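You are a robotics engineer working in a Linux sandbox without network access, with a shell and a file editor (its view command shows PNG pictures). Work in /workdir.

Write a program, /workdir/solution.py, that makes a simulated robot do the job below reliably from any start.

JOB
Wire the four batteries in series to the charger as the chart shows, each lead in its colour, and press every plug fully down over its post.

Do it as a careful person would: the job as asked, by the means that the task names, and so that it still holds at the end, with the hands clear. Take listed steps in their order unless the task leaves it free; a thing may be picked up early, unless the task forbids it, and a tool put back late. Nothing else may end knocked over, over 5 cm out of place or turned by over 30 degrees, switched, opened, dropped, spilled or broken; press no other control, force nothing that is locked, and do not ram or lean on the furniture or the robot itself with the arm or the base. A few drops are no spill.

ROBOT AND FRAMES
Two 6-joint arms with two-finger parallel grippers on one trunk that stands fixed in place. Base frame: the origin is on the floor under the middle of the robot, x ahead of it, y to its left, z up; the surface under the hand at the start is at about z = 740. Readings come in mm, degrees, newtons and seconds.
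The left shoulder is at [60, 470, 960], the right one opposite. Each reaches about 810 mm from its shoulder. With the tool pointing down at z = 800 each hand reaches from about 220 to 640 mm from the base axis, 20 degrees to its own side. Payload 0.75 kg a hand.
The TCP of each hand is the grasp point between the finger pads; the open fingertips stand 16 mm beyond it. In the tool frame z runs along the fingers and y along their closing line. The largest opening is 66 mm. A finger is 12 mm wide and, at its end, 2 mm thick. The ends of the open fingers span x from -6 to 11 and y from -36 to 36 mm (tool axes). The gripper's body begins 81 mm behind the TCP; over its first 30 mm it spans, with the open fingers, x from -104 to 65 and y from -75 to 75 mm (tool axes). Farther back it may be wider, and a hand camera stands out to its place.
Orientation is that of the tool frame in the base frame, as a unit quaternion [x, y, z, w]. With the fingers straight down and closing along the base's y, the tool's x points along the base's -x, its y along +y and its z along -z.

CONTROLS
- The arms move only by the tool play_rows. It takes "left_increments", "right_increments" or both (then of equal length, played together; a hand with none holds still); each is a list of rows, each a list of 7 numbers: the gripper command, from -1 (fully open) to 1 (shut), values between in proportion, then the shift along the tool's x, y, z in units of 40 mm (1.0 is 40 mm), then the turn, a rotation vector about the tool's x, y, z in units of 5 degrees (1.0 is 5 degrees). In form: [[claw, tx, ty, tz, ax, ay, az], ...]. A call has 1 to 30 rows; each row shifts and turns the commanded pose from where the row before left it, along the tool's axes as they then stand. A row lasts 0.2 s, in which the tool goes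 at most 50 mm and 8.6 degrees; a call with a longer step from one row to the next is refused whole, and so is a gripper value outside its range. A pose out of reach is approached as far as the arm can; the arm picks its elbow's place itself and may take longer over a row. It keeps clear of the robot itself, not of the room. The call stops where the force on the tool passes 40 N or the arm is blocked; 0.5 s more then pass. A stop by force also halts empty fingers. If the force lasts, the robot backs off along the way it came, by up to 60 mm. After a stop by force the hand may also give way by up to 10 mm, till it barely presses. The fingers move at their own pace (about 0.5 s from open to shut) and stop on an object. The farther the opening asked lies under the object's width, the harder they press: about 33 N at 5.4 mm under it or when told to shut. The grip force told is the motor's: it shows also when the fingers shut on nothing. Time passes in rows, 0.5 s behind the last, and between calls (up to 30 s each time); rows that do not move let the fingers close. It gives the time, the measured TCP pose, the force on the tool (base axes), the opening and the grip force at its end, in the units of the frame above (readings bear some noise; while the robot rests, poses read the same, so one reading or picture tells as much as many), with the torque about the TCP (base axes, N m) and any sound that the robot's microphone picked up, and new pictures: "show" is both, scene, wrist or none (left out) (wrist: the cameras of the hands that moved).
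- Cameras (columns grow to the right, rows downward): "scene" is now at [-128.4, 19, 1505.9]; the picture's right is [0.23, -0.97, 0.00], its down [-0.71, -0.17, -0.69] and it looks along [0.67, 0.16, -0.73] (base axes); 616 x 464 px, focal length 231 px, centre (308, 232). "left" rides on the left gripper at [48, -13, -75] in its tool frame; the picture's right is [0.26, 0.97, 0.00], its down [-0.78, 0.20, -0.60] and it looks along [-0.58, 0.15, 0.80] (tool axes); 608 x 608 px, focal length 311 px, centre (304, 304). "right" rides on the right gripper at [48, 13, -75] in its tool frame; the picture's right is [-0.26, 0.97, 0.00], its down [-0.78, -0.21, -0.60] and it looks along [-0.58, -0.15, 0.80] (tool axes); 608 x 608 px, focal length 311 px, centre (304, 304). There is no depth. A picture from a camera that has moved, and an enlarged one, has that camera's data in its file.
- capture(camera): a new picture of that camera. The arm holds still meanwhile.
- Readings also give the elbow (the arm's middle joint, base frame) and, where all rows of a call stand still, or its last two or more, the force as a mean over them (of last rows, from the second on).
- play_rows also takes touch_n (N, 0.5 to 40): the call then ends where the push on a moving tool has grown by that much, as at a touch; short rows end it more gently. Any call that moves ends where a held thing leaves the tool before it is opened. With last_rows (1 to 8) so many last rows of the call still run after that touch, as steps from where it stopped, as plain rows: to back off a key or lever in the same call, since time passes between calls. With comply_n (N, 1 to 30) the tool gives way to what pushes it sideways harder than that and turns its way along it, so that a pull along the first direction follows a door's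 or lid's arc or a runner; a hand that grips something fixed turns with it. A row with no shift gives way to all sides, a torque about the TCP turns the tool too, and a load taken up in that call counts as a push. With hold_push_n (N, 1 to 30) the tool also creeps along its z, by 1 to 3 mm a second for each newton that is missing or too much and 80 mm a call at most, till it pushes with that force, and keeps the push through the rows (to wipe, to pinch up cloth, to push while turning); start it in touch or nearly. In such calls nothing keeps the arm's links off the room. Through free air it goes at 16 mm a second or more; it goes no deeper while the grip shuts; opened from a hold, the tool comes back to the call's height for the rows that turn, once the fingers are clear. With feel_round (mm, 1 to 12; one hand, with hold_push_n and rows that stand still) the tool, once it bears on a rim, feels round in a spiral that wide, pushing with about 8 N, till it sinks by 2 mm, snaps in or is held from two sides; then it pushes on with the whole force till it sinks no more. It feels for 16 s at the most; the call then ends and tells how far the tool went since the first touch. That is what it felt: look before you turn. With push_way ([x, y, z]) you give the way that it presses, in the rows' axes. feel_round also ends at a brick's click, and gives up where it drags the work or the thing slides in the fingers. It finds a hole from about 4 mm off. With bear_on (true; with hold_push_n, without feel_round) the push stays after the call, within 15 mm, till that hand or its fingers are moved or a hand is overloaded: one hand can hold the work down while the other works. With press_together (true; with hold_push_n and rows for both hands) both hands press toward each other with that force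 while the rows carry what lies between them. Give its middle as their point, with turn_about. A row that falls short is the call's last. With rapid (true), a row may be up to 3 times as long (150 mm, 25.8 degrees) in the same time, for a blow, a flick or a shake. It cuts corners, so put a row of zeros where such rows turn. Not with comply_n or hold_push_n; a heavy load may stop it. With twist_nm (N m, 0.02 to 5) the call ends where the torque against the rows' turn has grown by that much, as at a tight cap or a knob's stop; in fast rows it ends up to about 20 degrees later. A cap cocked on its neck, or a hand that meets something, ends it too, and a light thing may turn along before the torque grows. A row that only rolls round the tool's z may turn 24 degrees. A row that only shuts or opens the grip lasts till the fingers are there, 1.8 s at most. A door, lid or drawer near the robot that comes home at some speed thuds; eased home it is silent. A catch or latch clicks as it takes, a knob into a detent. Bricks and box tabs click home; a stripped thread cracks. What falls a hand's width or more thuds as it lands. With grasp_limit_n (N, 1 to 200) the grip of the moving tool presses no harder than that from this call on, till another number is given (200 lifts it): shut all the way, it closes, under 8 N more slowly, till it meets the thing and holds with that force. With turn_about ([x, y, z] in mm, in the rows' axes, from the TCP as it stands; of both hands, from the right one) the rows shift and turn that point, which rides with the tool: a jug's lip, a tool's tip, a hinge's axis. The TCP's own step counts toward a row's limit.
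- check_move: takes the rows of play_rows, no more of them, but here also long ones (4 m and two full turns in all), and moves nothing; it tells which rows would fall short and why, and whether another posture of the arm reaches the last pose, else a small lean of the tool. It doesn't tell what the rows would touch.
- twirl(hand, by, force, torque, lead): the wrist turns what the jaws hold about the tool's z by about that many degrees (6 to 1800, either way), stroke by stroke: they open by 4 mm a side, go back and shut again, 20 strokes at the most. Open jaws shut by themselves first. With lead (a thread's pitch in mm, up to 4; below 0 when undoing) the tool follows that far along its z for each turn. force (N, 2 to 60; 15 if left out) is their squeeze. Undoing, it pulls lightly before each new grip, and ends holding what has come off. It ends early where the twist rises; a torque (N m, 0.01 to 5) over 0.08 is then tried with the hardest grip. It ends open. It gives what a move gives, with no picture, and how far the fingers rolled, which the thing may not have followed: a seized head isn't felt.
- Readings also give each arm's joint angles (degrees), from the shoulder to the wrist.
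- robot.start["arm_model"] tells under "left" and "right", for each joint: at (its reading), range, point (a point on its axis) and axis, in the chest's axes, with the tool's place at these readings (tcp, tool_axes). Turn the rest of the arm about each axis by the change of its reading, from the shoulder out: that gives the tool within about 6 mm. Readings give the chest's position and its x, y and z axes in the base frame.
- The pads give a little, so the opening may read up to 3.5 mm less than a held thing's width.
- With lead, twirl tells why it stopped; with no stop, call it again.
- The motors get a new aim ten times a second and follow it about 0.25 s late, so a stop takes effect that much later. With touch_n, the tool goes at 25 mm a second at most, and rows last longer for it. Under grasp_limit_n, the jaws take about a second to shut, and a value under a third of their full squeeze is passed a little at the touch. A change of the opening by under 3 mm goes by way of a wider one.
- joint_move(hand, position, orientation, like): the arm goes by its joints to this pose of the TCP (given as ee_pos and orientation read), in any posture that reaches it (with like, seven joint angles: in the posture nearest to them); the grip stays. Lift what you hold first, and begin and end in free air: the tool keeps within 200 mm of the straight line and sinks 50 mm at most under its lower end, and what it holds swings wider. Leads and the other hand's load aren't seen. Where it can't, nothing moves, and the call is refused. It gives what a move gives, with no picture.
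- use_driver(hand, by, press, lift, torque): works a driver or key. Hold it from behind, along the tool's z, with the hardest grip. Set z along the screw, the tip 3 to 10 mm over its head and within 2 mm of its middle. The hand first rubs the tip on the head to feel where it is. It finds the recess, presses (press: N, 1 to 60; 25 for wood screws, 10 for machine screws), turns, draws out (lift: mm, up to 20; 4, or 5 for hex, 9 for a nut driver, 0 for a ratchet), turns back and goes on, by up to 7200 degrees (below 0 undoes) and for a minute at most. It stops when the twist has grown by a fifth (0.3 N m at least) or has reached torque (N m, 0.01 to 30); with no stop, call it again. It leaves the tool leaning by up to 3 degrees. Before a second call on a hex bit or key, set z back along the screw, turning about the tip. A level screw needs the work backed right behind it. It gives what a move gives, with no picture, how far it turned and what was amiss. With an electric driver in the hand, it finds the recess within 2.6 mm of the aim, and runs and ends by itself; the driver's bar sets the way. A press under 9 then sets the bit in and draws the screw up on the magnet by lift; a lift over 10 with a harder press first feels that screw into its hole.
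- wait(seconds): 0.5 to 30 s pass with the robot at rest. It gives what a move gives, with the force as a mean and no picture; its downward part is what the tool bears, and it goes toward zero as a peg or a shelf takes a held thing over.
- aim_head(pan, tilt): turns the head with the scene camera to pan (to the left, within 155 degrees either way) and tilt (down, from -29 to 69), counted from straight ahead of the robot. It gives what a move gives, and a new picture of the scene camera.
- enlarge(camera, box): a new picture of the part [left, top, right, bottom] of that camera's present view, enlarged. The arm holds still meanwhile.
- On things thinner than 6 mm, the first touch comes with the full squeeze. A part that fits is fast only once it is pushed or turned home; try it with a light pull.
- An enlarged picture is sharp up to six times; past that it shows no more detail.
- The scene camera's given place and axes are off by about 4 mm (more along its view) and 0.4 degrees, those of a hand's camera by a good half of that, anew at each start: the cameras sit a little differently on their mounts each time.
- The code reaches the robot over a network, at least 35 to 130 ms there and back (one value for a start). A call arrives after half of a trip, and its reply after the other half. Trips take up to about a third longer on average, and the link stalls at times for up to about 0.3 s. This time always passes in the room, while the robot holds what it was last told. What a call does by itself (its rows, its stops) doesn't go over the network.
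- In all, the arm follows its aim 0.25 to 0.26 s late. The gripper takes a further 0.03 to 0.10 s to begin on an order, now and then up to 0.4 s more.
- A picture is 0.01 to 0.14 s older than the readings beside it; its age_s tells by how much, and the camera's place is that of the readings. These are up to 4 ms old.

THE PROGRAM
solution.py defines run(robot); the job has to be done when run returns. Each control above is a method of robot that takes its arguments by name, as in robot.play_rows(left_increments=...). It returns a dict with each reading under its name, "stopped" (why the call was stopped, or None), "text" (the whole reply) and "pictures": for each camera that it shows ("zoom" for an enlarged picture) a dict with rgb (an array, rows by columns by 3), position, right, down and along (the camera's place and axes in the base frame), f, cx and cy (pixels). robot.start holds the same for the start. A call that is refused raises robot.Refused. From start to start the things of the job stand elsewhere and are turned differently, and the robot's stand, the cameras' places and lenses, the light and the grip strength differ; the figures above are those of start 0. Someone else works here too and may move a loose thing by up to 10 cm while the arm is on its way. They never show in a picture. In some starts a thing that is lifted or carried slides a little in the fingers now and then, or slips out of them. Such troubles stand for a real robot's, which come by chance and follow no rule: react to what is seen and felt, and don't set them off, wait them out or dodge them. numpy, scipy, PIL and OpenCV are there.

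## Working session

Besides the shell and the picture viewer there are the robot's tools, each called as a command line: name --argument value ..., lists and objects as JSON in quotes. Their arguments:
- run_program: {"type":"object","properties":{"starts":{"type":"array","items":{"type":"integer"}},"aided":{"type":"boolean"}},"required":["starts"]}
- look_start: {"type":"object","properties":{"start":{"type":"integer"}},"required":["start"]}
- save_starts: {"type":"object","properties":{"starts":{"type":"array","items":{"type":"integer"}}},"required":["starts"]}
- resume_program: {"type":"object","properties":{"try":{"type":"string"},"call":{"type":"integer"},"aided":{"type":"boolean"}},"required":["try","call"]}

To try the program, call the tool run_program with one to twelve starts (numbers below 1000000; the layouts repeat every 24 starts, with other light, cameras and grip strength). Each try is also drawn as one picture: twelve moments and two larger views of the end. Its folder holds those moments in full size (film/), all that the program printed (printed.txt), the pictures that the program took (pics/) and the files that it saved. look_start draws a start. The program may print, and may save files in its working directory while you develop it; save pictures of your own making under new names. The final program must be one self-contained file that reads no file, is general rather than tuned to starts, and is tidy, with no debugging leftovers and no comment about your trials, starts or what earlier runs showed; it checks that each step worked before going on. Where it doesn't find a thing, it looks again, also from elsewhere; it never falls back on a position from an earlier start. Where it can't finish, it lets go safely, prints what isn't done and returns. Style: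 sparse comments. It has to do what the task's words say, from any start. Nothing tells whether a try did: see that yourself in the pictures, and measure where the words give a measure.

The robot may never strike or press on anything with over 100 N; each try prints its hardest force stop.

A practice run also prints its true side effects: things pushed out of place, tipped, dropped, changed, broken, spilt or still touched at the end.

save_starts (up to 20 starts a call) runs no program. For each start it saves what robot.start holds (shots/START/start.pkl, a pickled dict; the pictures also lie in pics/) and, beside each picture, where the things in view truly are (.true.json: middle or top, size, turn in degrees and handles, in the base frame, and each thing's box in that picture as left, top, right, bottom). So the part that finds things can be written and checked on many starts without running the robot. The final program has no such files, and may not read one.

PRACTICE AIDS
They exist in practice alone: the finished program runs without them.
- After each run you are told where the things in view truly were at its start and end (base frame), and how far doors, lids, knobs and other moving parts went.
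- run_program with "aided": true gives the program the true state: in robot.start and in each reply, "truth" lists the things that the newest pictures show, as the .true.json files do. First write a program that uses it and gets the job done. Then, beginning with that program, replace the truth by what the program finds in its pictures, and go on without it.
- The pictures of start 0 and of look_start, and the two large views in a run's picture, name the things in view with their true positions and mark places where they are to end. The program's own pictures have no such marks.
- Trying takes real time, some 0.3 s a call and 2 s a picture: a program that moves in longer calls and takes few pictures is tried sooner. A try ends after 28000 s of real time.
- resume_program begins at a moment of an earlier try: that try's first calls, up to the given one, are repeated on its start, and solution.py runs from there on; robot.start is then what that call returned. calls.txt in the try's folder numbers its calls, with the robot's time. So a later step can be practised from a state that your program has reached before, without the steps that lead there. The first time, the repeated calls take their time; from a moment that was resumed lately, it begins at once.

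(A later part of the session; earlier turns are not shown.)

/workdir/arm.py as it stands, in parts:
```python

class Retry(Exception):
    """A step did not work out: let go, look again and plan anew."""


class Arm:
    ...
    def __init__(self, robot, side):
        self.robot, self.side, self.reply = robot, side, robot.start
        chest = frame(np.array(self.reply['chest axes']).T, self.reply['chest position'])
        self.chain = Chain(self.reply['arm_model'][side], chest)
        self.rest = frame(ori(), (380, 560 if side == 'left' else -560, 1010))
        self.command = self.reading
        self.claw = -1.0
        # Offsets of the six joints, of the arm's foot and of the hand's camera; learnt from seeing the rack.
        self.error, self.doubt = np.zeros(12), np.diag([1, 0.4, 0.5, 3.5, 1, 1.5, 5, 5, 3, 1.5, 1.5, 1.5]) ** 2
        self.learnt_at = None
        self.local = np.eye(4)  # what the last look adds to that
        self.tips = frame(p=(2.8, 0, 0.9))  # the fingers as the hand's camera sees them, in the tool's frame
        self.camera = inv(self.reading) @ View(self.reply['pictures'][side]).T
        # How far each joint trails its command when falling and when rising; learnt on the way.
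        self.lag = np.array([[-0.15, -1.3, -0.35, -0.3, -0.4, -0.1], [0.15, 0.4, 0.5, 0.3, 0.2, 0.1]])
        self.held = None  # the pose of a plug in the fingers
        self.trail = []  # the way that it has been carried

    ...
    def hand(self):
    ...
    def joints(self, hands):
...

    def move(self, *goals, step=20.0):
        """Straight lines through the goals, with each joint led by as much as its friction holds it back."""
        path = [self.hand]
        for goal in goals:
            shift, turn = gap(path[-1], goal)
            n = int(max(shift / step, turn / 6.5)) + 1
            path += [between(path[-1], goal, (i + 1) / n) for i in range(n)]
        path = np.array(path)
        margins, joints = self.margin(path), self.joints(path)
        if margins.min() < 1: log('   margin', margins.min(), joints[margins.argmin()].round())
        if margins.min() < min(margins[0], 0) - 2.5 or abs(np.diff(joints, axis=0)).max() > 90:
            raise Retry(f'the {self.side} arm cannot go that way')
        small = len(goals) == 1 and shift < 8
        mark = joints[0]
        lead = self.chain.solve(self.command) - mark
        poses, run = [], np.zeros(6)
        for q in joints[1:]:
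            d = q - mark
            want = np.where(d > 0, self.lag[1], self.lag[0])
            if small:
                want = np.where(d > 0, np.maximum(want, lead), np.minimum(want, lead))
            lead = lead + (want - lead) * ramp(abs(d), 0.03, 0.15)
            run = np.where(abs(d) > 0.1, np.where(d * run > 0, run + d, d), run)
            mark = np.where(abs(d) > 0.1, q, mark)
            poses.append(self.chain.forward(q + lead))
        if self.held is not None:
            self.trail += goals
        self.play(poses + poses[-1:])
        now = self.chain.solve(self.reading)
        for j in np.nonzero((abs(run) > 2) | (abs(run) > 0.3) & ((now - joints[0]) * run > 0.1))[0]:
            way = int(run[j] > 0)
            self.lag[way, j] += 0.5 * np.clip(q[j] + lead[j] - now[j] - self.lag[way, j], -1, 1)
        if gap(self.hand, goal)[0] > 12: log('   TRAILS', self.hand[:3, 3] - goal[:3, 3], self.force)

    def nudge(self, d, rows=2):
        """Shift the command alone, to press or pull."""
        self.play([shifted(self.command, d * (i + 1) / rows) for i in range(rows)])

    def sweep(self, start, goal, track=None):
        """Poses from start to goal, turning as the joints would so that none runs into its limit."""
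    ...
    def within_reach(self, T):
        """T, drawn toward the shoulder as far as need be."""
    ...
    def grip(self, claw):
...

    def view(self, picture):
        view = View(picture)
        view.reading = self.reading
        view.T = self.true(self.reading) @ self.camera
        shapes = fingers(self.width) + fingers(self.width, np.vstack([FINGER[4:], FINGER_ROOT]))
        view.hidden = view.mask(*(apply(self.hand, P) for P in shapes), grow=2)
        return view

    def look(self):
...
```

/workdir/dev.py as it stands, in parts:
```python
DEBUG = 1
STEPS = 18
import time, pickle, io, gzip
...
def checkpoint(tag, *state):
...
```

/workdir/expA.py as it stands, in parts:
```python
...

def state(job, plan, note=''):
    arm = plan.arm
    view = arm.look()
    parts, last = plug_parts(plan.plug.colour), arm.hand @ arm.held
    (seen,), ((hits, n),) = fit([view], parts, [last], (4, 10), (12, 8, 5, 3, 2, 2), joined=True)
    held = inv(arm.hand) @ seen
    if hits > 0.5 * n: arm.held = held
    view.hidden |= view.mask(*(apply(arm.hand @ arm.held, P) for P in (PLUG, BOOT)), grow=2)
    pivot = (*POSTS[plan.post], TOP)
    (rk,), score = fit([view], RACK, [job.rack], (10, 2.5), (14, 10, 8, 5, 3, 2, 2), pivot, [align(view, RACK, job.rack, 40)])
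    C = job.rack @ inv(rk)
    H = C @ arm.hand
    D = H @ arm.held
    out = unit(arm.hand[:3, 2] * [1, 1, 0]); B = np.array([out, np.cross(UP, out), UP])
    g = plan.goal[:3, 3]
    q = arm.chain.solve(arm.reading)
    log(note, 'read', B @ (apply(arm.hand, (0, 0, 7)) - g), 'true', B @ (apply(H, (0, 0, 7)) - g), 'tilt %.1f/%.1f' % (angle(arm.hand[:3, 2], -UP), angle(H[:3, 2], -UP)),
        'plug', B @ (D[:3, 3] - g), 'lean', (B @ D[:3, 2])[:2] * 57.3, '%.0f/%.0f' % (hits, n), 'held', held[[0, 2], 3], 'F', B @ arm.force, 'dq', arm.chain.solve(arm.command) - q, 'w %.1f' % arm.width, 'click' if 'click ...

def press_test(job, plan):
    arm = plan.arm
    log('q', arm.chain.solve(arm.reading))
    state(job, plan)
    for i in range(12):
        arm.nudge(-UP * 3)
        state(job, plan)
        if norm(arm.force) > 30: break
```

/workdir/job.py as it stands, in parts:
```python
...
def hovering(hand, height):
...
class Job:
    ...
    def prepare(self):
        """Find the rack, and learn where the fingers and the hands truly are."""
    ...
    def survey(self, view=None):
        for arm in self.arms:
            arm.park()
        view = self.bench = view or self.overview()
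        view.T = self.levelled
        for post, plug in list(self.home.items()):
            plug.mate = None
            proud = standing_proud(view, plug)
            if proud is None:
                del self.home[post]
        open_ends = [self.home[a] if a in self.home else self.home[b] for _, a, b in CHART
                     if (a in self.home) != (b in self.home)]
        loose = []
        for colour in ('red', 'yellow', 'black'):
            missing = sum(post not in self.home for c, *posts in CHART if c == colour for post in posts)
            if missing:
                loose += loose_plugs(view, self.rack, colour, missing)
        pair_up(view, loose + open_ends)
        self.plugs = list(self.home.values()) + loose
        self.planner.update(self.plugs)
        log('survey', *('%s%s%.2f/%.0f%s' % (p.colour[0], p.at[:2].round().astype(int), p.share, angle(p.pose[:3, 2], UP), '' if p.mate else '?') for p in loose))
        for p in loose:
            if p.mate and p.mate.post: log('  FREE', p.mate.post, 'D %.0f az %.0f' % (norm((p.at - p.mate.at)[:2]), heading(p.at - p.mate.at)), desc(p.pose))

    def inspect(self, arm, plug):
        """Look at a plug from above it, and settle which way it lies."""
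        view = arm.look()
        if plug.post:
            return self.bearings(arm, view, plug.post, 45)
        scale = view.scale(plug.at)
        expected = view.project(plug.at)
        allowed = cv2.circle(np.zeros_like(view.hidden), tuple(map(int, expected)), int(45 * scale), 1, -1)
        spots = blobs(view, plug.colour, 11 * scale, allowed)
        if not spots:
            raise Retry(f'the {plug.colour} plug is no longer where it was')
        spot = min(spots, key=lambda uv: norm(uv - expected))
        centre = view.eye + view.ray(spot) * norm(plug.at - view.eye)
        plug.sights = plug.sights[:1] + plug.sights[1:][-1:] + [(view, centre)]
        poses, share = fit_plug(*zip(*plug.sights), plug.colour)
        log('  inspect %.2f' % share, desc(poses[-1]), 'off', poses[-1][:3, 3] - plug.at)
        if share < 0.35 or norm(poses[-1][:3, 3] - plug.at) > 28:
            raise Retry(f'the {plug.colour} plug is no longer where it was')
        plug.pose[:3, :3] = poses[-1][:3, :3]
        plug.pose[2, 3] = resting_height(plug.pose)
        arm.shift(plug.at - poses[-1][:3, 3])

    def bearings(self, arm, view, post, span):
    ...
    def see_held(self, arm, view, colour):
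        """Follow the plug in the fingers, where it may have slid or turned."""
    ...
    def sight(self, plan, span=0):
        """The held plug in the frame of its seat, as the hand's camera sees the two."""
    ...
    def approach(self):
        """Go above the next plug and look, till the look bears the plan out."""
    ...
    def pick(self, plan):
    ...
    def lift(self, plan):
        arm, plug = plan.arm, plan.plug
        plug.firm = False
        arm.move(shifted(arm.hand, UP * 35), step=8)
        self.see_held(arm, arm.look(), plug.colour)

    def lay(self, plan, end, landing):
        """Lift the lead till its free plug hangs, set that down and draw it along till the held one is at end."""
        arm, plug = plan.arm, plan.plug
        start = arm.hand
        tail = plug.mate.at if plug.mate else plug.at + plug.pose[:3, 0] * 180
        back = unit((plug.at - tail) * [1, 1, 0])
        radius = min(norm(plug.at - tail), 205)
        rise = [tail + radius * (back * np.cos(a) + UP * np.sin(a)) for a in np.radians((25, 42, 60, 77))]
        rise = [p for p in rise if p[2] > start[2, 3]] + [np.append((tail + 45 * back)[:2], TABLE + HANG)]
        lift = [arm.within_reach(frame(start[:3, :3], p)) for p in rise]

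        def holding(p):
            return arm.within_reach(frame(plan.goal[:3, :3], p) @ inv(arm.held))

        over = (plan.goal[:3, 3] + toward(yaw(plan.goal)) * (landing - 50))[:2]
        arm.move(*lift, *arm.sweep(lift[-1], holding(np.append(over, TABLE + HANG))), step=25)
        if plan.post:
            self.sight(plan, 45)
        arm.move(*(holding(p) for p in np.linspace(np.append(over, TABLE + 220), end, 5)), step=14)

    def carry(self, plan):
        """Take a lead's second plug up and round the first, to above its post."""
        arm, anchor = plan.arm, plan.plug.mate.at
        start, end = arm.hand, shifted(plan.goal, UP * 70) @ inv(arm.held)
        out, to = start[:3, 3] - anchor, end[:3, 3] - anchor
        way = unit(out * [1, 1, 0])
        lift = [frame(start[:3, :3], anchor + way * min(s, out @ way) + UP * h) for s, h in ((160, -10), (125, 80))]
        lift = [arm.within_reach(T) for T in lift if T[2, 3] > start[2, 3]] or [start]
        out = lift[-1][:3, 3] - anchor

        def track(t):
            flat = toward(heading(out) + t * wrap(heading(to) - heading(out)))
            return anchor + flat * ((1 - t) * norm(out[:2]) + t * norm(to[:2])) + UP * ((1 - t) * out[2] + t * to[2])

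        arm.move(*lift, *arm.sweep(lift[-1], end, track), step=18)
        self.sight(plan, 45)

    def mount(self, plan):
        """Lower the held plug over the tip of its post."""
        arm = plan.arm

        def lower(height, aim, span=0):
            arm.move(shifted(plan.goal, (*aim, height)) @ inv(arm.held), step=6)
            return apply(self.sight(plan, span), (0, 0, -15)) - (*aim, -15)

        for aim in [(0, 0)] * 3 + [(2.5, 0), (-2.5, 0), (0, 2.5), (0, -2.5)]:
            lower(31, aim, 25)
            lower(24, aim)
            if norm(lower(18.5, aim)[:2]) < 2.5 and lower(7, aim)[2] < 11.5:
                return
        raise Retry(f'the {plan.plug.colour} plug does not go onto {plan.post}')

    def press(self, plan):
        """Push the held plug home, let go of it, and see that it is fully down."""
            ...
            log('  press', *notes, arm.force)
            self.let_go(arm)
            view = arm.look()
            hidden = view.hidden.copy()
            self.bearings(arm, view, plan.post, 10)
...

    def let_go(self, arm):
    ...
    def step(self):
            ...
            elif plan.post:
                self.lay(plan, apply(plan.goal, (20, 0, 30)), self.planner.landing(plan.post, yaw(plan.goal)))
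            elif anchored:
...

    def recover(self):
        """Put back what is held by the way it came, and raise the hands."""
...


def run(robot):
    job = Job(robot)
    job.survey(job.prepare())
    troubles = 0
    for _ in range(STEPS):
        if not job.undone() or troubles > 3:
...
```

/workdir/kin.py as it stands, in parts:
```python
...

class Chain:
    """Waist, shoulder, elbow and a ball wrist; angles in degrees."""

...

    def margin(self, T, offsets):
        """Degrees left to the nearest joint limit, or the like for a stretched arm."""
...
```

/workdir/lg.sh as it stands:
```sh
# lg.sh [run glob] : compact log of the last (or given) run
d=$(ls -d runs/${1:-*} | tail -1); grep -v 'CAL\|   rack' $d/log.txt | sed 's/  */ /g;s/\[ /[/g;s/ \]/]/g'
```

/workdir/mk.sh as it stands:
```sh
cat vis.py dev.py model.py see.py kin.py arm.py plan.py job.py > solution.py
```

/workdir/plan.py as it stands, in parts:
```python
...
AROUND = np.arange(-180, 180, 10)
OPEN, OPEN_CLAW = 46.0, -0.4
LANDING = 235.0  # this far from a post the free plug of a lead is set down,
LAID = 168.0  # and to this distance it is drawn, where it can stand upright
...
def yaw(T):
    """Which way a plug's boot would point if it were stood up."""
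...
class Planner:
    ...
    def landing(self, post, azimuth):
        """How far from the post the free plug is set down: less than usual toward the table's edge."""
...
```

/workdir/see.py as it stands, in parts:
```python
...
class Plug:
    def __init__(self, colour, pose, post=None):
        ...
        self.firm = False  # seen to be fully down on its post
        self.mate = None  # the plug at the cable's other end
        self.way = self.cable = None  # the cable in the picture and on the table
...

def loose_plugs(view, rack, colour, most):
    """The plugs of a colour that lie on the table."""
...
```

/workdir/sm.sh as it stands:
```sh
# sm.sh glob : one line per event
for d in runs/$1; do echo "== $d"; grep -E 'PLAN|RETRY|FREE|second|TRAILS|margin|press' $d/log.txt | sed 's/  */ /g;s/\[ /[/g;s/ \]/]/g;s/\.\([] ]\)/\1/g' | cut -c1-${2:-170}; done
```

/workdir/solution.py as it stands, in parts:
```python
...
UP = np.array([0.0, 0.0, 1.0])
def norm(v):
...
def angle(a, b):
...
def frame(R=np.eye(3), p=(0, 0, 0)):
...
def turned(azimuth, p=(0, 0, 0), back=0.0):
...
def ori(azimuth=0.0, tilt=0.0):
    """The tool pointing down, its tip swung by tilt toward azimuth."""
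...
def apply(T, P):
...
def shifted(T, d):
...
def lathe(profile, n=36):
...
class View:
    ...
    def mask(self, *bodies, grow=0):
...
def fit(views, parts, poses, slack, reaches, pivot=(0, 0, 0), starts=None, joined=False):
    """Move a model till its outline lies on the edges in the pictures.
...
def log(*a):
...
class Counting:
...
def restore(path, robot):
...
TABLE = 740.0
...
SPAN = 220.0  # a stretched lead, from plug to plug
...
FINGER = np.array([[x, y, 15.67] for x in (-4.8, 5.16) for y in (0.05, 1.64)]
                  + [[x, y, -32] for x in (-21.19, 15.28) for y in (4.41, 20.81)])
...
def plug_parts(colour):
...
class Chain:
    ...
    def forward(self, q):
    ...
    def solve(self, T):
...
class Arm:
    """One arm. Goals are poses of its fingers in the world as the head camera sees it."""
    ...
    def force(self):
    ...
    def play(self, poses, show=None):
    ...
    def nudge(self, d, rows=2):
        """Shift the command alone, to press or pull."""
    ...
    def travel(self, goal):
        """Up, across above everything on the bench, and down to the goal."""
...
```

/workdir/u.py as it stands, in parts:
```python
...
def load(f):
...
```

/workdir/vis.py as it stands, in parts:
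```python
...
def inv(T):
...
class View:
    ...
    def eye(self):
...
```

run_program --starts '[26]'

```text
start 26: the program ran to its end; ended at 88 s after 51 calls; force stops 0; side effects: string yellow lead a is still touched; picture: runs/023_start26/film.png
truly, at the start (base frame, mm): red lead middle [447.0, 259.0, 746.0]; red plug middle [448.0, 365.0, 755.0], turned -93.0 degrees; red plug middle [437.0, 154.0, 755.0], turned 87.0 degrees; yellow lead middle [318.0, 140.0, 746.0]; yellow plug middle [334.0, 244.0, 755.0], turned -96.0 degrees; yellow plug middle [310.0, 35.0, 755.0], turned 84.0 degrees; yellow lead middle [419.0, 45.0, 746.0]; yellow plug middle [392.0, 147.0, 755.0], turned -77.0 degrees; yellow plug middle [438.0, -59.0, 755.0], turned 103.0 degrees; yellow lead middle [370.0, -77.0, 746.0]; yellow plug middle [376.0, 28.0, 755.0], turned -91.0 degrees; yellow plug middle [374.0, -183.0, 755.0], turned 89.0 degrees; black lead middle [449.0, -339.0, 746.0]; black plug middle [384.0, -256.0, 755.0], turned -55.0 degrees; black plug middle [506.0, -428.0, 755.0], turned 125.0 degrees
truly, at the end (base frame, mm): red lead middle [447.0, 259.0, 746.0]; red plug middle [448.0, 365.0, 755.0], turned -93.0 degrees; red plug middle [437.0, 154.0, 755.0], turned 87.0 degrees; yellow lead middle [318.0, 140.0, 746.0]; yellow plug middle [334.0, 244.0, 755.0], turned -96.0 degrees; yellow plug middle [310.0, 35.0, 755.0], turned 84.0 degrees; yellow lead middle [419.0, 45.0, 746.0]; yellow plug middle [392.0, 147.0, 755.0], turned -77.0 degrees; yellow plug middle [438.0, -59.0, 755.0], turned 103.0 degrees; yellow lead middle [425.0, -113.0, 820.0]; yellow plug middle [510.0, -60.0, 852.0], turned -140.0 degrees; yellow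 plug middle [362.0, -150.0, 756.0], turned 79.0 degrees; black lead middle [449.0, -339.0, 746.0]; black plug middle [384.0, -256.0, 755.0], turned -55.0 degrees; black plug middle [506.0, -428.0, 755.0], turned 125.0 degrees; wiring chart middle [906.0, 54.0, 873.0], turned -92.0 degrees
```

```bash
cd /workdir && sh lg.sh | tail -22; ls -la runs/023*/ | head -20; tail -3 runs/023*/calls.txt
```

```text
 20 held [3.1 0.5 6.5] [-24.3 1.3 -51.9] 55/70
 20 foot [1.1 -1.7 30.3] lean [0.1 1.3] F [-9.4 -9.6 -1.3]
 22 held [3.3 0.1 6.2] [-24.3 -0. -51.9] 51/73
 22 foot [1.4 0.9 24.8] lean [0.8 -1.2] F [9.7 10.1 -0.6]
 24 held [3.3 0.1 6.3] [-24.2 0.1 -51.9] 55/72
 24 foot [0.5 0.3 18.] lean [-0.3 -0.1] F [-1.1 0. 2.3]
 26 held [3.3 0.1 6.] [-26.3 -0.3 -50.9] 57/73
 26 foot [-0.5 -0.2 10.] lean [1.6 1.1] F [-0.7 -1.4 6.]
 26 q [44. 54.5 52.9 -4.6 48. 0.4]
 27 read [3.3 0.1 10.2] true [3.3 0. 10.2] tilt 25.3/25.3 plug [-0.3 0.2 9.7] lean [0.3 -0.1] 58/74 held [3.5 5.8] F [-2.2 0. 5.8] dq [0.2 0.4 0.4 -0.2 -0.4 0.1] w 20.9 
 29 read [3.5 -0.4 9.8] true [3.7 -0. 9.6] tilt 25.6/25.5 plug [-0. 0.2 9.2] lean [1.4 -0.1] 56/73 held [3.5 5.8] F [-1.9 -0.3 7.4] dq [0.2 0.7 0.3 -0.3 -0.4 0.1] w 20.9 
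 31 read [4.2 -0.3 8.6] true [4.3 -0. 8.4] tilt 25.7/25.6 plug [0.8 0.1 8.1] lean [5.1 -0.4] 57/68 held [3.3 5.8] F [-3.4 -1.5 8.3] dq [0.2 0.8 0.5 -0.3 -0.5 0.2] w 20.9 
 33 read [4.8 -0. 7.1] true [5. -0. 7.2] tilt 25.9/25.9 plug [2. 0. 7.] lean [12.7 -0.4] 56/74 held [2.8 5.9] F [-2.5 -0.1 10.1] dq [0.1 0.9 0.5 -0.1 -0.5 0.] w 20.9 
 35 read [5.6 -0. 6.7] true [5.8 0.1 6.4] tilt 26.2/26.1 plug [2.5 0.2 6.5] lean [14.6 0.2] 56/77 held [2.9 5.4] F [-2.6 0.5 10.6] dq [0.1 1.1 0.6 -0.2 -0.5 0.1] w 21.0 
 37 read [6.5 0.1 5.7] true [6.5 0.1 5.7] tilt 26.3/26.4 plug [2.8 0.3 6.3] lean [16.6 0.9] 55/76 held [3.1 4.8] F [-9.2 -0.4 14.] dq [0.1 1.2 0.9 -0.3 -0.6 0.2] w 20.9 
 39 read [7.1 0. 5.] true [7.1 0.1 5.] tilt 26.6/26.6 plug [2.8 0.2 6.4] lean [16.6 0.4] 56/73 held [3.3 3.8] F [-5.8 0.2 14.5] dq [0.1 1.4 0.9 -0.2 -0.6 0.2] w 20.3 
 41 read [8.1 -0.2 3.] true [8.2 0.1 3.] tilt 26.9/26.8 plug [2.5 -0. 6.2] lean [14. -0.6] 56/78 held [3.6 1.5] F [-4.2 -0.6 15.9] dq [0.2 1.4 0.9 -0.4 -0.4 0.3] w 20.4 
 43 read [8.7 0.1 1.4] true [8.7 0.1 1.2] tilt 27.1/27.0 plug [1.8 0. 6.3] lean [11.7 -0.8] 55/79 held [3.9 -0.7] F [-2.4 -0.9 15.2] dq [0.1 1.5 0.9 -0.2 -0.3 0.] w 20.4 
 45 read [9.8 -0.1 -3.8] true [10.1 -0.2 -3.8] tilt 27.2/27.2 plug [-0.8 -0.2 4.1] lean [0.7 -2.1] 49/72 held [6.1 -5.] F [0.9 -0.4 11.] dq [0.1 1.2 1. -0.3 0.1 0.1] w 18.3 
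 47 read [10.3 -0.1 -5.4] true [10.4 -0.1 -5.4] tilt 27.3/27.2 plug [-1.4 0. 2.7] lean [-2.9 -0.8] 47/77 held [6.7 -5.6] F [3.1 1. 13.1] dq [0.1 1.3 1. -0.2 0. 0.1] w 18.3 
 49 read [10.6 -0.2 -6.3] true [10.8 0. -6.3] tilt 27.4/27.4 plug [-1. 0.1 2.2] lean [-1.1 -0.3] 47/67 held [6.6 -6.] F [-1.3 -0.2 14.6] dq [0.1 1.5 1. -0.2 -0.1 0.1] w 18.2 
 51 read [10.8 -0.2 -6.6] true [11.1 0.1 -6.6] tilt 27.5/27.5 plug [-1.2 0.1 2.1] lean [-2.4 -0.3] 49/77 held [6.9 -6.3] F [-3.1 -0.6 18.2] dq [0.1 1.8 1.1 -0.1 -0.3 0.] w 18.1 
total 14308
drwxr-xr-x  4 agent agent    4096 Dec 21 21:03 .
drwxr-xr-x 38 agent agent    4096 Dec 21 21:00 ..
-rw-r--r--  1 agent agent     998 Jan  1  1970 calls.txt
-rw-r--r--  1 agent agent 6082385 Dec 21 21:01 ck_0018_mount.pkl
-rw-r--r--  1 agent agent 7192548 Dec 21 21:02 ck_0026_press.pkl
drwxr-xr-x  2 agent agent    4096 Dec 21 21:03 film
-rw-r--r--  1 agent agent 1271455 Jan  1  1970 film.png
-rw-r--r--  1 agent agent    5194 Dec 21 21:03 log.txt
drwxr-xr-x  2 agent agent    4096 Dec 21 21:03 pics
-rw-r--r--  1 agent agent       0 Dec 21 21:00 printed.txt
-rw-r--r--  1 agent agent   70346 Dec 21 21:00 solution.py
49 86.1 s play_rows
50 87.5 s play_rows
51 88.3 s play_rows
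```

```bash
cd /workdir && cat > expB.py <<'E'

def run(robot):
    robot = Counting(robot)
    rng = np.random.default_rng(0)
    rows = []
    for side, s in (('right', -1), ('left', 1)):
        arm = Arm(robot, side); arm.claw = 1.0
        goal = frame(ori(-s * 50, 35), (400, s * 560, TABLE + 25))
        arm.travel(goal)
        for i in range(12):
            arm.nudge(-UP * 5, 1)
            if arm.force[2] > 13: break
        q0 = arm.chain.solve(arm.command)
        log(side, q0)
        for i in range(22):
            q = q0 + rng.uniform(-1, 1, 6) * [1.5, 0.6, 1.0, 3.5, 2.5, 3]
            arm.play([arm.chain.forward(q)] * 4)
            r = arm.chain.solve(arm.reading)
            rows.append([s, *r, *(q - r), *arm.reply[side + '_mean force'], *arm.reply[side + '_wrist_torque']])
            log(np.array(rows[-1][7:]))
        arm.nudge(UP * 80)
    np.save('k.npy', rows)
E
sh mk.sh && cat expB.py >> solution.py
```

```text
(no output)
```

run_program --starts '[26]'

```text
start 26: the program ran to its end; ended at 84 s after 55 calls; force stops 0; side effects: none; picture: runs/024_start26/film.png
truly, at the start (base frame, mm): red lead middle [447.0, 259.0, 746.0]; red plug middle [448.0, 365.0, 755.0], turned -93.0 degrees; red plug middle [437.0, 154.0, 755.0], turned 87.0 degrees; yellow lead middle [318.0, 140.0, 746.0]; yellow plug middle [334.0, 244.0, 755.0], turned -96.0 degrees; yellow plug middle [310.0, 35.0, 755.0], turned 84.0 degrees; yellow lead middle [419.0, 45.0, 746.0]; yellow plug middle [392.0, 147.0, 755.0], turned -77.0 degrees; yellow plug middle [438.0, -59.0, 755.0], turned 103.0 degrees; yellow lead middle [370.0, -77.0, 746.0]; yellow plug middle [376.0, 28.0, 755.0], turned -91.0 degrees; yellow plug middle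 [374.0, -183.0, 755.0], turned 89.0 degrees; black lead middle [449.0, -339.0, 746.0]; black plug middle [384.0, -256.0, 755.0], turned -55.0 degrees; black plug middle [506.0, -428.0, 755.0], turned 125.0 degrees
truly, at the end (base frame, mm): red lead middle [447.0, 259.0, 746.0]; red plug middle [448.0, 365.0, 755.0], turned -93.0 degrees; red plug middle [437.0, 154.0, 755.0], turned 87.0 degrees; yellow lead middle [318.0, 140.0, 746.0]; yellow plug middle [334.0, 244.0, 755.0], turned -96.0 degrees; yellow plug middle [310.0, 35.0, 755.0], turned 84.0 degrees; yellow lead middle [419.0, 45.0, 746.0]; yellow plug middle [392.0, 147.0, 755.0], turned -77.0 degrees; yellow plug middle [438.0, -59.0, 755.0], turned 103.0 degrees; yellow lead middle [370.0, -77.0, 746.0]; yellow plug middle [376.0, 28.0, 755.0], turned -91.0 degrees; yellow plug middle [374.0, -183.0, 755.0], turned 89.0 degrees; black lead middle [449.0, -339.0, 746.0]; black plug middle [384.0, -256.0, 755.0], turned -55.0 degrees; black plug middle [506.0, -428.0, 755.0], turned 125.0 degrees
```

```bash
cd /workdir && sh lg.sh | head -24; cat > t10.py <<'E'
import numpy as np, pickle,glob,sys
src=''.join(open(f).read() for f in ('vis.py','model.py','kin.py'))
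exec(src)
np.set_printoptions(precision=2,suppress=True,linewidth=200)
s=pickle.load(open('shots/0/start.pkl','rb'))
ch=Chain(s['arm_model']['right'],np.eye(4))
def jac(chain, q):
    T = chain.forward(q); J = []
    for d in np.eye(6) * 0.01:
        S = chain.forward(q + d)
        J.append(np.append((S[:3, 3] - T[:3, 3]) / 1000, Rot.from_matrix(S[:3, :3] @ T[:3, :3].T).as_rotvec()) / np.radians(0.01))
    return np.array(J).T
R=np.load(glob.glob('runs/024*/k.npy')[0])
for sd in (-1,1):
    r=R[R[:,0]==sd]
    print(r[0,1:7])
    for name in ('pinv','full'):
        A=[];b=[]
        for x in r:
            J=jac(ch,x[1:7]); dq=x[7:13]
            P=np.linalg.pinv(J[:3].T) if name=='pinv' else np.linalg.inv(J.T)[:3]
            A.append(np.hstack([P*dq,np.eye(3)]));b.append(x[13:16])
        A=np.vstack(A);b=np.concatenate(b)
        k=np.linalg.lstsq(A,b,rcond=None)[0]
        print(name,k,'rms',np.std((A@k-b).reshape(-1,3),0))
    tau=np.array([jac(ch,x[1:7]).T@x[13:19] for x in r])
    for j in range(6):
        k,c=np.polyfit(r[:,7+j],tau[:,j],1); print(j,'%.2f %.2f rms %.2f'%(k,c,np.std(tau[:,j]-k*r[:,7+j])),r[:,7+j].min().round(2),r[:,7+j].max().round(2))
E
python3 t10.py
```

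```text
 5 right [-33.6 41.4 115.1 65.2 38.6 -141.]
 6 [0.2 0.3 -1.1 -1.3 -0.5 0.6 -10.1 2.4 11.4 -0.2 0. -0.2]
 7 [0.2 0.2 -0.5 -1.2 -0.4 0.4 -4.7 -2.7 9.2 0.1 0.1 0.1]
 8 [0.4 -0.3 0.3 -2.1 -0.4 1.1 4. -4.7 2.2 0.1 -0.1 -0.1]
 9 [-1.3 0.1 -0.7 -1.2 -1.5 0.5 -5. 5.5 12.2 0.2 0.1 0.1]
 10 [0.1 -0. -0. -0.4 -1. 0. -3.6 -2.7 10.6 0.1 0.1 0.2]
 11 [0. 0.1 -1.4 -1.1 -1.4 0. -15.1 3.5 18.1 0.2 0.1 -0.1]
 12 [-0.7 0.7 0.5 -2.5 -1.4 0.2 1.2 2.3 18. 0.2 -0.1 -0.2]
 13 [-0.6 0.2 -0.9 0.2 -2.3 -0.3 -15.4 3.1 24.9 0.1 0.3 0.2]
 14 [-1.4 0.6 0.1 -2.7 -0.6 0.3 5.2 2.4 10.1 -0. -0.1 -0.2]
 15 [-1.2 0.2 -1.1 -0.1 -2.2 -0.3 -11.7 4.2 20.8 0.3 0.3 0.2]
 16 [-1.2 0.3 -1.6 -0.9 -1.7 0.1 -15. 7.7 18.6 0.2 0.1 -0.1]
 17 [-1.5 0.8 -0.2 -2.3 -1.2 0.7 -0.3 5.1 16. -0. -0.1 -0.2]
 18 [-0.5 0.7 -0.2 -1.3 -1.4 0.9 -3.6 0.5 19.3 -0.1 0.1 0.1]
 19 [0.8 0.3 0.1 -1.1 -1.3 -0.1 -3.9 -4.8 16.9 0.1 0.1 0.2]
 20 [-1. 0.9 -0.7 0.1 -2.4 -0.6 -15.1 3.7 32.1 0.2 0.4 0.2]
 21 [0.8 0. -0.7 -0.7 -0.3 -0. -11.3 -0.2 11.5 -0.2 0.1 0.]
 22 [-1.9 0.4 0.4 -2.2 -1.8 0.6 7. 1.9 15.2 0.3 -0.1 0.2]
 23 [-0.3 0.4 -0.3 -2.3 -1.7 1. -4. 2.5 18.3 0.3 -0.1 0.]
 24 [-2.3 0.4 0.6 -2.2 -1. 0.1 10.2 3.1 9.2 0.1 -0.2 -0.2]
 25 [0. 0.2 1.1 -2. -0.6 0.8 11.3 -5.4 7.4 -0.1 -0.1 0.]
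 26 [-1.5 0.6 0.1 -1.2 -1.9 0. -0.2 1.5 19.6 0.2 0.1 0.2]
 27 [-0. 0.4 -1.1 -1.5 -0.5 0.4 -8.9 2.5 11.2 -0.1 0. -0.2]
 32 left [33.5 40.5 115.2 -64.3 38.9 139.8]
[ -33.38   40.74  115.31   63.11   40.66 -139.08]
pinv [-1.05e+00 -3.57e+00 -2.98e+00 -3.76e+00 -3.10e+00 -1.26e+11 -4.17e+00 -4.92e+00  6.48e+00] rms [1.37 2.16 2.08]
full [-1.33 -3.74 -3.11 -0.66 -1.83  0.32 -0.38 -3.25 10.11] rms [2.95 2.45 3.  ]
0 -1.11 -0.48 rms 0.43 -2.29 0.76
1 -4.01 -2.74 rms 1.15 -0.3 0.91
2 -4.18 -1.49 rms 0.69 -1.59 1.13
3 -0.86 -0.95 rms 0.55 -2.68 0.22
4 -1.54 -0.13 rms 0.64 -2.4 -0.28
5 -0.03 0.05 rms 0.09 -0.6 1.11
[ 34.15  40.61 115.73 -66.29  41.41 141.58]
pinv [-1.56e+00 -4.37e+00 -3.18e+00 -3.10e+00 -2.58e+00  3.28e+11 -6.62e+00  4.68e+00  1.03e+01] rms [1.85 1.69 2.46]
full [-1.46 -4.46 -2.94 -0.4  -2.11  0.33 -5.02 -2.13 12.18] rms [2.84 1.99 3.21]
0 -1.40 0.44 rms 0.40 -1.69 1.83
1 -4.12 -3.90 rms 0.95 -0.65 0.83
2 -4.04 -0.39 rms 0.76 -1.05 0.92
3 -0.63 0.89 rms 0.47 0.12 3.26
4 -1.49 -0.48 rms 0.58 -2.55 -0.26
5 -0.05 -0.06 rms 0.09 -1.69 0.46
```

```bash
cd /workdir && python3 - <<'E'
import re
s=open('arm.py').read()
s=s.replace('''        self.held = None  # the pose''','''        self.push = 0.0  # the downward force that the command is set for
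        self.held = None  # the pose''')
s=s.replace('''    def move(self, *goals, step=20.0):
        """Straight lines through the goals, with each joint led by as much as its friction holds it back."""
''','''    def move(self, *goals, step=20.0, push=0.0):
        """Straight lines through the goals, with each joint led by as much as friction and push hold it back."""
''')
s=s.replace('''        lead = self.chain.solve(self.command) - mark
        poses, run = [], np.zeros(6)
        for q in joints[1:]:''','''        give = self.chain.give(joints[-1])
        lead = self.chain.solve(self.command) - mark - give * self.push
        poses, run = [], np.zeros(6)
        for q, force in zip(joints[1:], np.linspace(self.push, push, len(joints))[1:]):''')
s=s.replace('''            if small:
''','''            if small and not (push or self.push):
''')
s=s.replace('''self.chain.forward(q + lead))
''','''self.chain.forward(q + lead + give * force))
''')
s=s.replace('''        self.play(poses + poses[-1:])
        now = self.chain.solve(self.reading)
''','''        pushed, self.push = push or self.push, push
        self.play(poses + poses[-1:])
        if pushed:
            return
        now = self.chain.solve(self.reading)
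''')
open('arm.py','w').write(s)
s=open('kin.py').read()
s=s.replace('''    def margin(self''','''    def give(self, q):
        """Degrees that each joint yields for a newton that the fingertips press down with."""
        heights = np.array([apply(self.forward(q + d), (0, 0, 12))[2] for d in np.eye(7, 6) * 0.1])
        return (heights[6] - heights[:6]) / np.radians(100) / STIFFNESS

    def margin(self''')
s=s.replace('''class Chain:''','''STIFFNESS = np.array([1.3, 4.1, 4.1, 0.65, 1.5, 0.5])  # N m for a degree


class Chain:''')
open('kin.py','w').write(s)
a=open('expA.py').read()
st=a[a.index('def state'):a.index('def press_test')]
open('st.py','w').write('\n'+st)
E
cat > expC.py <<'E'

def run(robot):
    robot = Counting(robot)
    job, plan = restore('/workdir/runs/023_start26/ck_0026_press.pkl', robot)
    arm = plan.arm; arm.push = 0.0
    R = (plan.goal @ inv(arm.held))[:3, :3]
    g = plan.goal[:3, 3]
    point = apply(arm.held, (0, 0, 0))
    def sink(point, floor, force):
        now = apply(arm.hand, point)
        arm.move(frame(R, np.append(g[:2], max(now[2] - 3, floor)) - R @ point), step=2, push=force)
    for f in (2, 4, 6, 8, 10, 12):
        sink(point, g[2], f)
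        state(job, plan, 'pinch %d' % f)
        if (arm.hand @ arm.held)[2, 3] < g[2] + 0.5 or apply(arm.hand, point)[2] < g[2] - 2: break
    plug = arm.hand @ arm.held
    arm.move(arm.hand)
    arm.grip(-0.1)
    tip = np.array([5.16, 0, 15.67])
    arm.move(frame(R, g + UP * 28 - R @ tip), step=8)
    arm.held_, arm.held = inv(arm.hand) @ plug, None
    arm.grip(1)
    def st(note):
        nonlocal plug
        arm.held = inv(arm.hand) @ plug
        arm.reply[arm.side + '_width'] += 0
        w = Arm.play
        held = arm.held; arm.held = None
        view = arm.look(); arm.held = held; arm.look = lambda: view
        state(job, plan, note); del arm.look
        log('    tip', apply(arm.hand, tip) - g - UP * 15)
        plug = arm.hand @ arm.held; arm.held = None
    st('above')
    arm.move(frame(R, plug[:3, 3] + UP * 17 - R @ tip), step=4)
    st('touch')
    for f in (4, 8, 12, 16, 20, 24, 28):
        sink(tip, g[2] + 15, f)
        st('top %d' % f)
    arm.move(arm.hand)
    st('eased')
    arm.move(shifted(arm.hand, UP * 15))
    st('off')
E
sh mk.sh && cat st.py expC.py >> solution.py
```

```text
(no output)
```

resume_program --try "023_start26" --call 26

```text
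start 26: the program ran to its end; ended at 103 s after 37 calls; force stops 0; side effects: none; picture: runs/025_start26/film.png
truly, at the start (base frame, mm): red lead middle [447.0, 259.0, 746.0]; red plug middle [448.0, 365.0, 755.0], turned -93.0 degrees; red plug middle [437.0, 154.0, 755.0], turned 87.0 degrees; yellow lead middle [318.0, 140.0, 746.0]; yellow plug middle [334.0, 244.0, 755.0], turned -96.0 degrees; yellow plug middle [310.0, 35.0, 755.0], turned 84.0 degrees; yellow lead middle [419.0, 45.0, 746.0]; yellow plug middle [392.0, 147.0, 755.0], turned -77.0 degrees; yellow plug middle [438.0, -59.0, 755.0], turned 103.0 degrees; yellow lead middle [370.0, -77.0, 746.0]; yellow plug middle [376.0, 28.0, 755.0], turned -91.0 degrees; yellow plug middle [374.0, -183.0, 755.0], turned 89.0 degrees; black lead middle [449.0, -339.0, 746.0]; black plug middle [384.0, -256.0, 755.0], turned -55.0 degrees; black plug middle [506.0, -428.0, 755.0], turned 125.0 degrees
truly, at the end (base frame, mm): red lead middle [447.0, 259.0, 746.0]; red plug middle [448.0, 365.0, 755.0], turned -93.0 degrees; red plug middle [437.0, 154.0, 755.0], turned 87.0 degrees; yellow lead middle [318.0, 140.0, 746.0]; yellow plug middle [334.0, 244.0, 755.0], turned -96.0 degrees; yellow plug middle [310.0, 35.0, 755.0], turned 84.0 degrees; yellow lead middle [419.0, 45.0, 746.0]; yellow plug middle [392.0, 147.0, 755.0], turned -77.0 degrees; yellow plug middle [438.0, -59.0, 755.0], turned 103.0 degrees; yellow lead middle [422.0, -97.0, 810.0]; yellow plug middle [509.0, -60.0, 850.0], turned -149.0 degrees; yellow plug middle [359.0, -153.0, 755.0], turned 77.0 degrees; black lead middle [449.0, -339.0, 746.0]; black plug middle [384.0, -256.0, 755.0], turned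 -55.0 degrees; black plug middle [506.0, -428.0, 755.0], turned 125.0 degrees; wiring chart middle [906.0, 54.0, 873.0], turned -92.0 degrees
```

```bash
cd /workdir && sh lg.sh
```

```text
 28 pinch 2 read [2.7 -0. 8.3] true [3. 0.1 8.3] tilt 26.9/26.9 plug [-0.8 0.2 6.7] lean [0.1 -0.] 58/73 held [4.1 6.7] F [10. 0.3 2.8] dq [0.2 -0.8 0.9 -0.3 -1. -0.1] w 20.8 
 30 pinch 4 read [3.2 0.2 6.5] true [3.4 0.2 6.5] tilt 27.4/27.3 plug [-0.8 0.4 5.2] lean [-0.3 0.9] 58/75 held [4.3 6.2] F [-9.3 -1.1 9.9] dq [0.1 1.1 0.6 0.1 -0.1 -0.4] w 20.8 
 32 pinch 6 read [3.4 0.1 6.] true [3.5 0.2 5.9] tilt 27.2/27.2 plug [-0.8 0.4 4.9] lean [-0.3 0.6] 57/72 held [4.3 5.9] F [-9.6 0. 13.] dq [0. 1.4 0.9 -0. -0.6 -0.] w 20.7 
 34 pinch 8 read [3. -0.1 0.5] true [3.2 0.1 0.2] tilt 27.1/27.0 plug [-1.5 0.2 0.6] lean [-2.1 -0.1] 56/73 held [4.1 4.4] F [-2.1 0.5 11.5] dq [0.1 1.3 1.1 -0.3 0.2 0.1] w 20.7 
 36 pinch 10 read [2.9 -0.2 0.1] true [3.1 0.1 -0.2] tilt 27.3/27.3 plug [-1.9 0.2 0.3] lean [-4.4 0.1] 57/75 held [4.2 4.3] F [6.4 -0.4 16.1] dq [0.1 1.7 1. -0.4 0.3 0.] w 20.7 
 38 pinch 12 read [2.9 -0.2 -0.] true [3. 0.1 -0.3] tilt 27.0/27.0 plug [-1.9 0.2 0.3] lean [-4.3 -0.1] 57/75 held [4.1 4.2] F [-9.1 -1. 16.5] dq [0.1 2. 0.9 0.1 0.2 -0.3] w 20.7 
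 43 above read [-0.1 -0.2 34.4] true [0.5 -0.4 34.3] tilt 26.7/26.5 plug [-0.5 0.1 -0.7] lean [-0.7 0.3] 83/101 held [16.5 37.9] F [0.3 -0.7 -4.9] dq [0.1 -1.5 -0. -0.1 -0.7 -0.] w 0.0 
 43 tip [-0.4 -0.8 9.4]
 45 touch read [0.2 1. 27.7] true [0.8 1. 27.4] tilt 27.6/27.5 plug [-0.4 0.1 -0.7] lean [-0.3 0.3] 76/91 held [14.1 31.4] F [3.8 0.4 2.6] dq [0.1 0.1 0.3 0.1 -0.4 -0.2] w 0.0 
 45 tip [-0.9 0.5 2.7]
 47 top 4 read [-0.6 1.3 25.3] true [-0.2 1.5 25.1] tilt 27.1/26.9 plug [-0.3 0.1 -0.7] lean [0.1 0.2] 71/86 held [11.8 30.] F [-8.8 -0.5 6.6] dq [-0. 1.1 -0.1 -0.3 -0.1 0.1] w 0.0 
 47 tip [-1.8 0. 0.2]
 49 top 8 read [-0.5 1.2 25.1] true [-0.2 1.5 25.] tilt 26.9/26.7 plug [-0.3 0.1 -0.7] lean [0.1 0.2] 70/85 held [11.7 29.9] F [-10.5 0.4 11.] dq [-0. 1.6 0.5 -0.6 -0.3 0.3] w 0.0 
 49 tip [-1.7 0. 0.]
 51 top 12 read [-0.4 1.2 25.] true [-0.1 1.5 24.9] tilt 26.9/26.8 plug [-0.3 0.1 -0.8] lean [0.2 0.2] 71/85 held [11.7 29.9] F [-9.8 0.7 18.1] dq [-0.1 2.2 1. -0.4 -0.1 0.2] w 0.0 
 51 tip [-1.6 0.1 -0.]
 53 top 16 read [-0.6 1.2 25.] true [-0.3 1.5 24.8] tilt 26.8/26.6 plug [-0.4 0.1 -0.7] lean [-0.2 0.2] 70/85 held [11.6 29.8] F [-8.4 0.4 22.4] dq [-0.1 2.7 2. -0.3 -0.1 0.1] w 0.0 
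 53 tip [-1.7 -0.1 -0.]
 55 top 20 read [-0.5 1.1 24.8] true [-0.2 1.5 24.8] tilt 26.9/26.7 plug [-0.3 0.1 -0.7] lean [0.4 0.1] 70/84 held [11.5 29.7] F [-3. 0.6 28.9] dq [-0.2 3.3 2.3 -0.2 0.4 -0.] w 0.0 
 55 tip [-1.6 -0.1 -0.2]
 57 top 24 read [-0.6 1. 24.9] true [-0.3 1.5 24.8] tilt 26.9/26.7 plug [-0.3 0.1 -0.7] lean [0.2 0.2] 70/84 held [11.5 29.7] F [-4.5 -0.2 32.3] dq [-0.2 3.9 2.7 -0.2 0.7 -0.2] w 0.0 
 57 tip [-1.6 -0.2 -0.2]
 59 top 28 read [-0.7 1. 25.] true [-0.3 1.5 24.7] tilt 26.8/26.7 plug [-0.4 0.1 -0.8] lean [-0.7 0.2] 69/85 held [11.5 29.8] F [-3.5 -0.9 35.5] dq [-0.1 4.6 3.1 -0.3 0.8 -0.1] w 0.0 
 59 tip [-1.7 -0.2 -0.1]
 61 eased read [-0.6 1.4 25.2] true [-0.1 1.6 25.1] tilt 27.1/26.9 plug [-0.3 0.1 -0.8] lean [0. 0.2] 70/86 held [11.9 30.] F [-3.3 0.5 5.9] dq [-0.3 0.5 0.2 0. -0.5 -0.5] w 0.0 
 61 tip [-1.8 0.1 0.2]
 63 off read [-1.8 1.2 40.3] true [-1.4 1.3 40.2] tilt 26.9/26.7 plug [-0.5 0.1 -0.7] lean [-0.6 0.2] 81/97 held [17.5 44.] F [1.4 -1.2 -5.6] dq [-0.2 -1.2 -0.5 -0.4 -0.4 0.1] w 0.0 
 63 tip [-2.6 -0.8 15.2]
```

```bash
cd /workdir && df -h . | tail -1
python3 - <<'E'
s=open('job.py').read()
a=s.index('    def press(self, plan):'); b=s.index('    def recover(self):')
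s=s[:a]+'''    def insert(self, plan):
        """Push the held plug down its post as far as the fingers' friction allows."""
        arm, plug = plan.arm, plan.plug
        plug.pose, plug.post = turned(yaw(arm.hand @ arm.held), plan.goal[:3, 3]), plan.post
        self.home[plan.post] = plug
        arm.sink((plan.goal @ inv(arm.held))[:3, :3], arm.held[:3, 3], plug.at, (2, 4, 6, 8, 10), 1.0)
        arm.let_go(NARROW_CLAW)

    def see_posted(self, arm, plug):
        """The pose of a plug on its post, which may lean and stand proud."""
        view = arm.look()
        hidden = view.hidden.copy()
        self.bearings(arm, view, plug.post, 20)
        view.hidden = hidden
        seen = on_post(view, plug)
        if seen is None:
            del self.home[plug.post]
            raise Retry(f'the {plug.colour} plug did not stay on {plug.post}')
        return seen

    def press(self, arm, plug):
        """Press on top of a plug with shut fingers, and see and feel that it is fully down."""
        R = arm.hand[:3, :3]
        tip = FINGER[0 if R[2, 0] > 0 else 2] * [1, 0, 1]
        top = plug.at + 15 * UP
        for force in (20, 27):
            arm.move(frame(R, top + 14 * UP - R @ tip), step=10)
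            arm.grip(1)
            seen = self.see_posted(arm, plug)
            arm.move(frame(R, apply(seen, (0, 0, 17)) - R @ tip), step=4)
            arm.sink(R, tip, top, (4, 8, 13, force))
            seen = self.see_posted(arm, plug)
            felt = apply(arm.hand, tip) - top
            log('  press', felt, 'F', arm.force)
            plug.pose, plug.proud = turned(yaw(seen), plug.at), None
            plug.firm = -3 < felt[2] < 2.2 and norm(seen[:3, 3] - plug.at) < 3.5 and angle(seen[:3, 2], UP) < 6
            arm.move(arm.hand)
            if plug.firm:
                break
        arm.move(hovering(arm.hand, 30), step=15)
        if not plug.firm:
            raise Retry(f'the {plug.colour} plug does not go fully down on {plug.post}')

    def step(self):
        plan = self.approach()
        arm, plug = plan.arm, plan.plug
        if plug.post and not plug.firm:
            return self.press(arm, plug)
        self.pick(plan)
        self.lift(plan)
        anchored = plug.mate and plug.mate.post
        if plan.post and anchored:
            self.carry(plan)
        elif plan.post:
            self.lay(plan, apply(plan.goal, (20, 0, 30)), self.planner.landing(plan.post, yaw(plan.goal)))
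        elif anchored:
            arm.move(*arm.sweep(arm.hand, shifted(plan.goal, UP * 30) @ inv(arm.held)))
        else:
            self.lay(plan, plan.goal[:3, 3] + UP * 20, SPAN + 40)
        if plan.post:
            checkpoint('mount', self, plan)
            self.mount(plan)
            self.insert(plan)
            self.press(arm, plug)
        else:
            arm.move(shifted(plan.goal, UP * 8) @ inv(arm.held), step=8)
            arm.move(plan.goal @ inv(arm.held), step=4)
            arm.let_go()
            arm.move(hovering(arm.hand, 40), step=10)

'''+s[b:]
s=s.replace('''                self.let_go(arm)
                arm.move(arm.within_reach(hovering(arm.hand, 40)), step=10)
''','''                arm.let_go()
                arm.move(arm.within_reach(hovering(arm.hand, 40)), step=10)
            arm.resume()
''')
s=s.replace('''        plug.firm = False
        arm.move(shifted(arm.hand, UP * 35), step=8)
''','''        if plug.post:
            del self.home[plug.post]
            plug.post, plug.firm = None, False
            arm.move(shifted(arm.hand, UP * 8), step=2, push=-10)
        arm.move(shifted(arm.hand, UP * 35), step=8)
''')
s=s.replace('''        if plan.post:
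            self.sight(plan, 45)
        arm.move(*(holding''','''        self.see_held(arm, arm.look(), plug.colour)
        arm.move(*(holding''')
s=s.replace('''            lower(31, aim, 25)
''','''            lower(31, aim, 25)
''')
s=s.replace('''        for aim in [(0, 0)] * 3''','''        self.sight(plan, 45)
        for aim in [(0, 0)] * 3''')
s=s.replace('''step=18)
        self.sight(plan, 45)
''','''step=18)
''')
s=s.replace("self.lay(plan, apply(plan.goal, (20, 0, 30))","self.lay(plan, apply(plan.goal, (20, 0, 40))")
s=s.replace('''            if proud is None:
                del self.home[post]
        open_ends''','''            if proud is None:
                del self.home[post]
            elif plug.proud is None:
                plug.proud = proud
            elif proud > plug.proud + 2.5:
                plug.firm = False
        open_ends''')
s=s.replace('''    job = Job(robot)
    job.survey(job.prepare())
    troubles = 0
    for _ in range(STEPS):''','''    robot = Counting(robot)
    if RESUME:
        job, = restore(RESUME, robot)
    else:
        job = Job(robot)
        job.survey(job.prepare())
    troubles = 0
    for _ in range(STEPS):
        checkpoint('step', job)''')
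open('job.py','w').write(s)

s=open('arm.py').read()
s=s.replace('''    def nudge(self, d, rows=2):
        """Shift the command alone, to press or pull."""
        self.play([shifted(self.command, d * (i + 1) / rows) for i in range(rows)])
''','''    def sink(self, R, point, target, forces, enough=-np.inf):
        """Bring a point of the hand straight down to a target, pushing with each force in turn."""
        for force in forces:
            height = apply(self.hand, point)[2] - target[2]
            if height < enough:
                break
            self.move(frame(R, target + UP * max(height - 3, 0) - R @ point), step=2, push=force)
            log('   sink', force, apply(self.hand, point) - target, self.force)

    def resume(self):
        """After a stop the robot aims at a pose that is not known: give it a known one."""
        if self.lost:
            T = self.reading
            self.reply = self.robot.joint_move(hand=self.side, position=T[:3, 3].tolist(),
                                               orientation=Rot.from_matrix(T[:3, :3]).as_quat().tolist(),
                                               like=self.reply[self.side + '_joint angles'])
            self.command, self.lost = T, False
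''')
s=s.replace('''                self.command = self.reading
                raise''','''                self.command, self.push, self.lost = self.reading, 0.0, True
                raise''')
s=s.replace('''        self.claw = -1.0
''','''        self.claw, self.lost = -1.0, False
''')
s=s.replace('''        if pushed:
            return''','''        if pushed or self.lost:
            return''')
s=s.replace('''    def view(self, picture):''','''    def let_go(self, claw=OPEN_CLAW):
        self.held = None
        if self.push:
            self.move(self.hand)
        self.grip(claw)

    def view(self, picture):''')
s=s.replace('''class Retry(''','''OPEN, OPEN_CLAW, NARROW_CLAW = 46.0, -0.4, -0.05


class Retry(''')
open('arm.py','w').write(s)
s=open('plan.py').read()
s=s.replace("OPEN, OPEN_CLAW = 46.0, -0.4\n","")
open('plan.py','w').write(s)

s=open('see.py').read()
s=s.replace('''def loose_plugs(''','''def on_post(view, plug):
    """The pose of a plug that was put on a post, from close by, or None if it is not there."""
    parts = plug_parts(plug.colour)
    starts = [plug.pose, shifted(plug.pose, 5 * UP)]
    starts += [shifted(plug.pose, 7 * UP) @ turned(a, back=15) @ turned(-a) @ frame(p=2 * UP) for a in range(0, 360, 90)]
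    fits = [fit([view], parts, [T], (3, 10), (10, 6, 4, 3, 2, 2), (0, 0, -12), joined=True) for T in starts]
    (seen,), ((hits, n),) = max(fits, key=lambda found: found[1][0] @ [1, -0.3])
    core = view.mask(apply(seen, lathe([(5, -10), (5, 10)]))) > view.hidden
    log('   posted', plug.post, seen[:3, 3] - plug.at, 'lean', seen[:2, 2] * 57.3, '%.0f/%.0f' % (hits, n), 'core %.2f' % view.map[plug.colour][core].mean())
    return seen if hits > 0.3 * n and core.any() and view.map[plug.colour][core].mean() > 0.6 else None


def loose_plugs(''')
s=s.replace('''        self.mate = None  #''','''        self.proud = None  # how high it then seemed to stand to the head camera
        self.mate = None  #''')
open('see.py','w').write(s)
s=open('dev.py').read()
s=s.replace("STEPS = 18","STEPS = 20\nRESUME = None")
open('dev.py','w').write(s)
E
sed -i 's/|press/|press|posted/' sm.sh; sh mk.sh; python3 -c "
import ast;ast.parse(open('solution.py').read())"
```

```text
/dev/vda        252G  2.1G   80G   3% /
```

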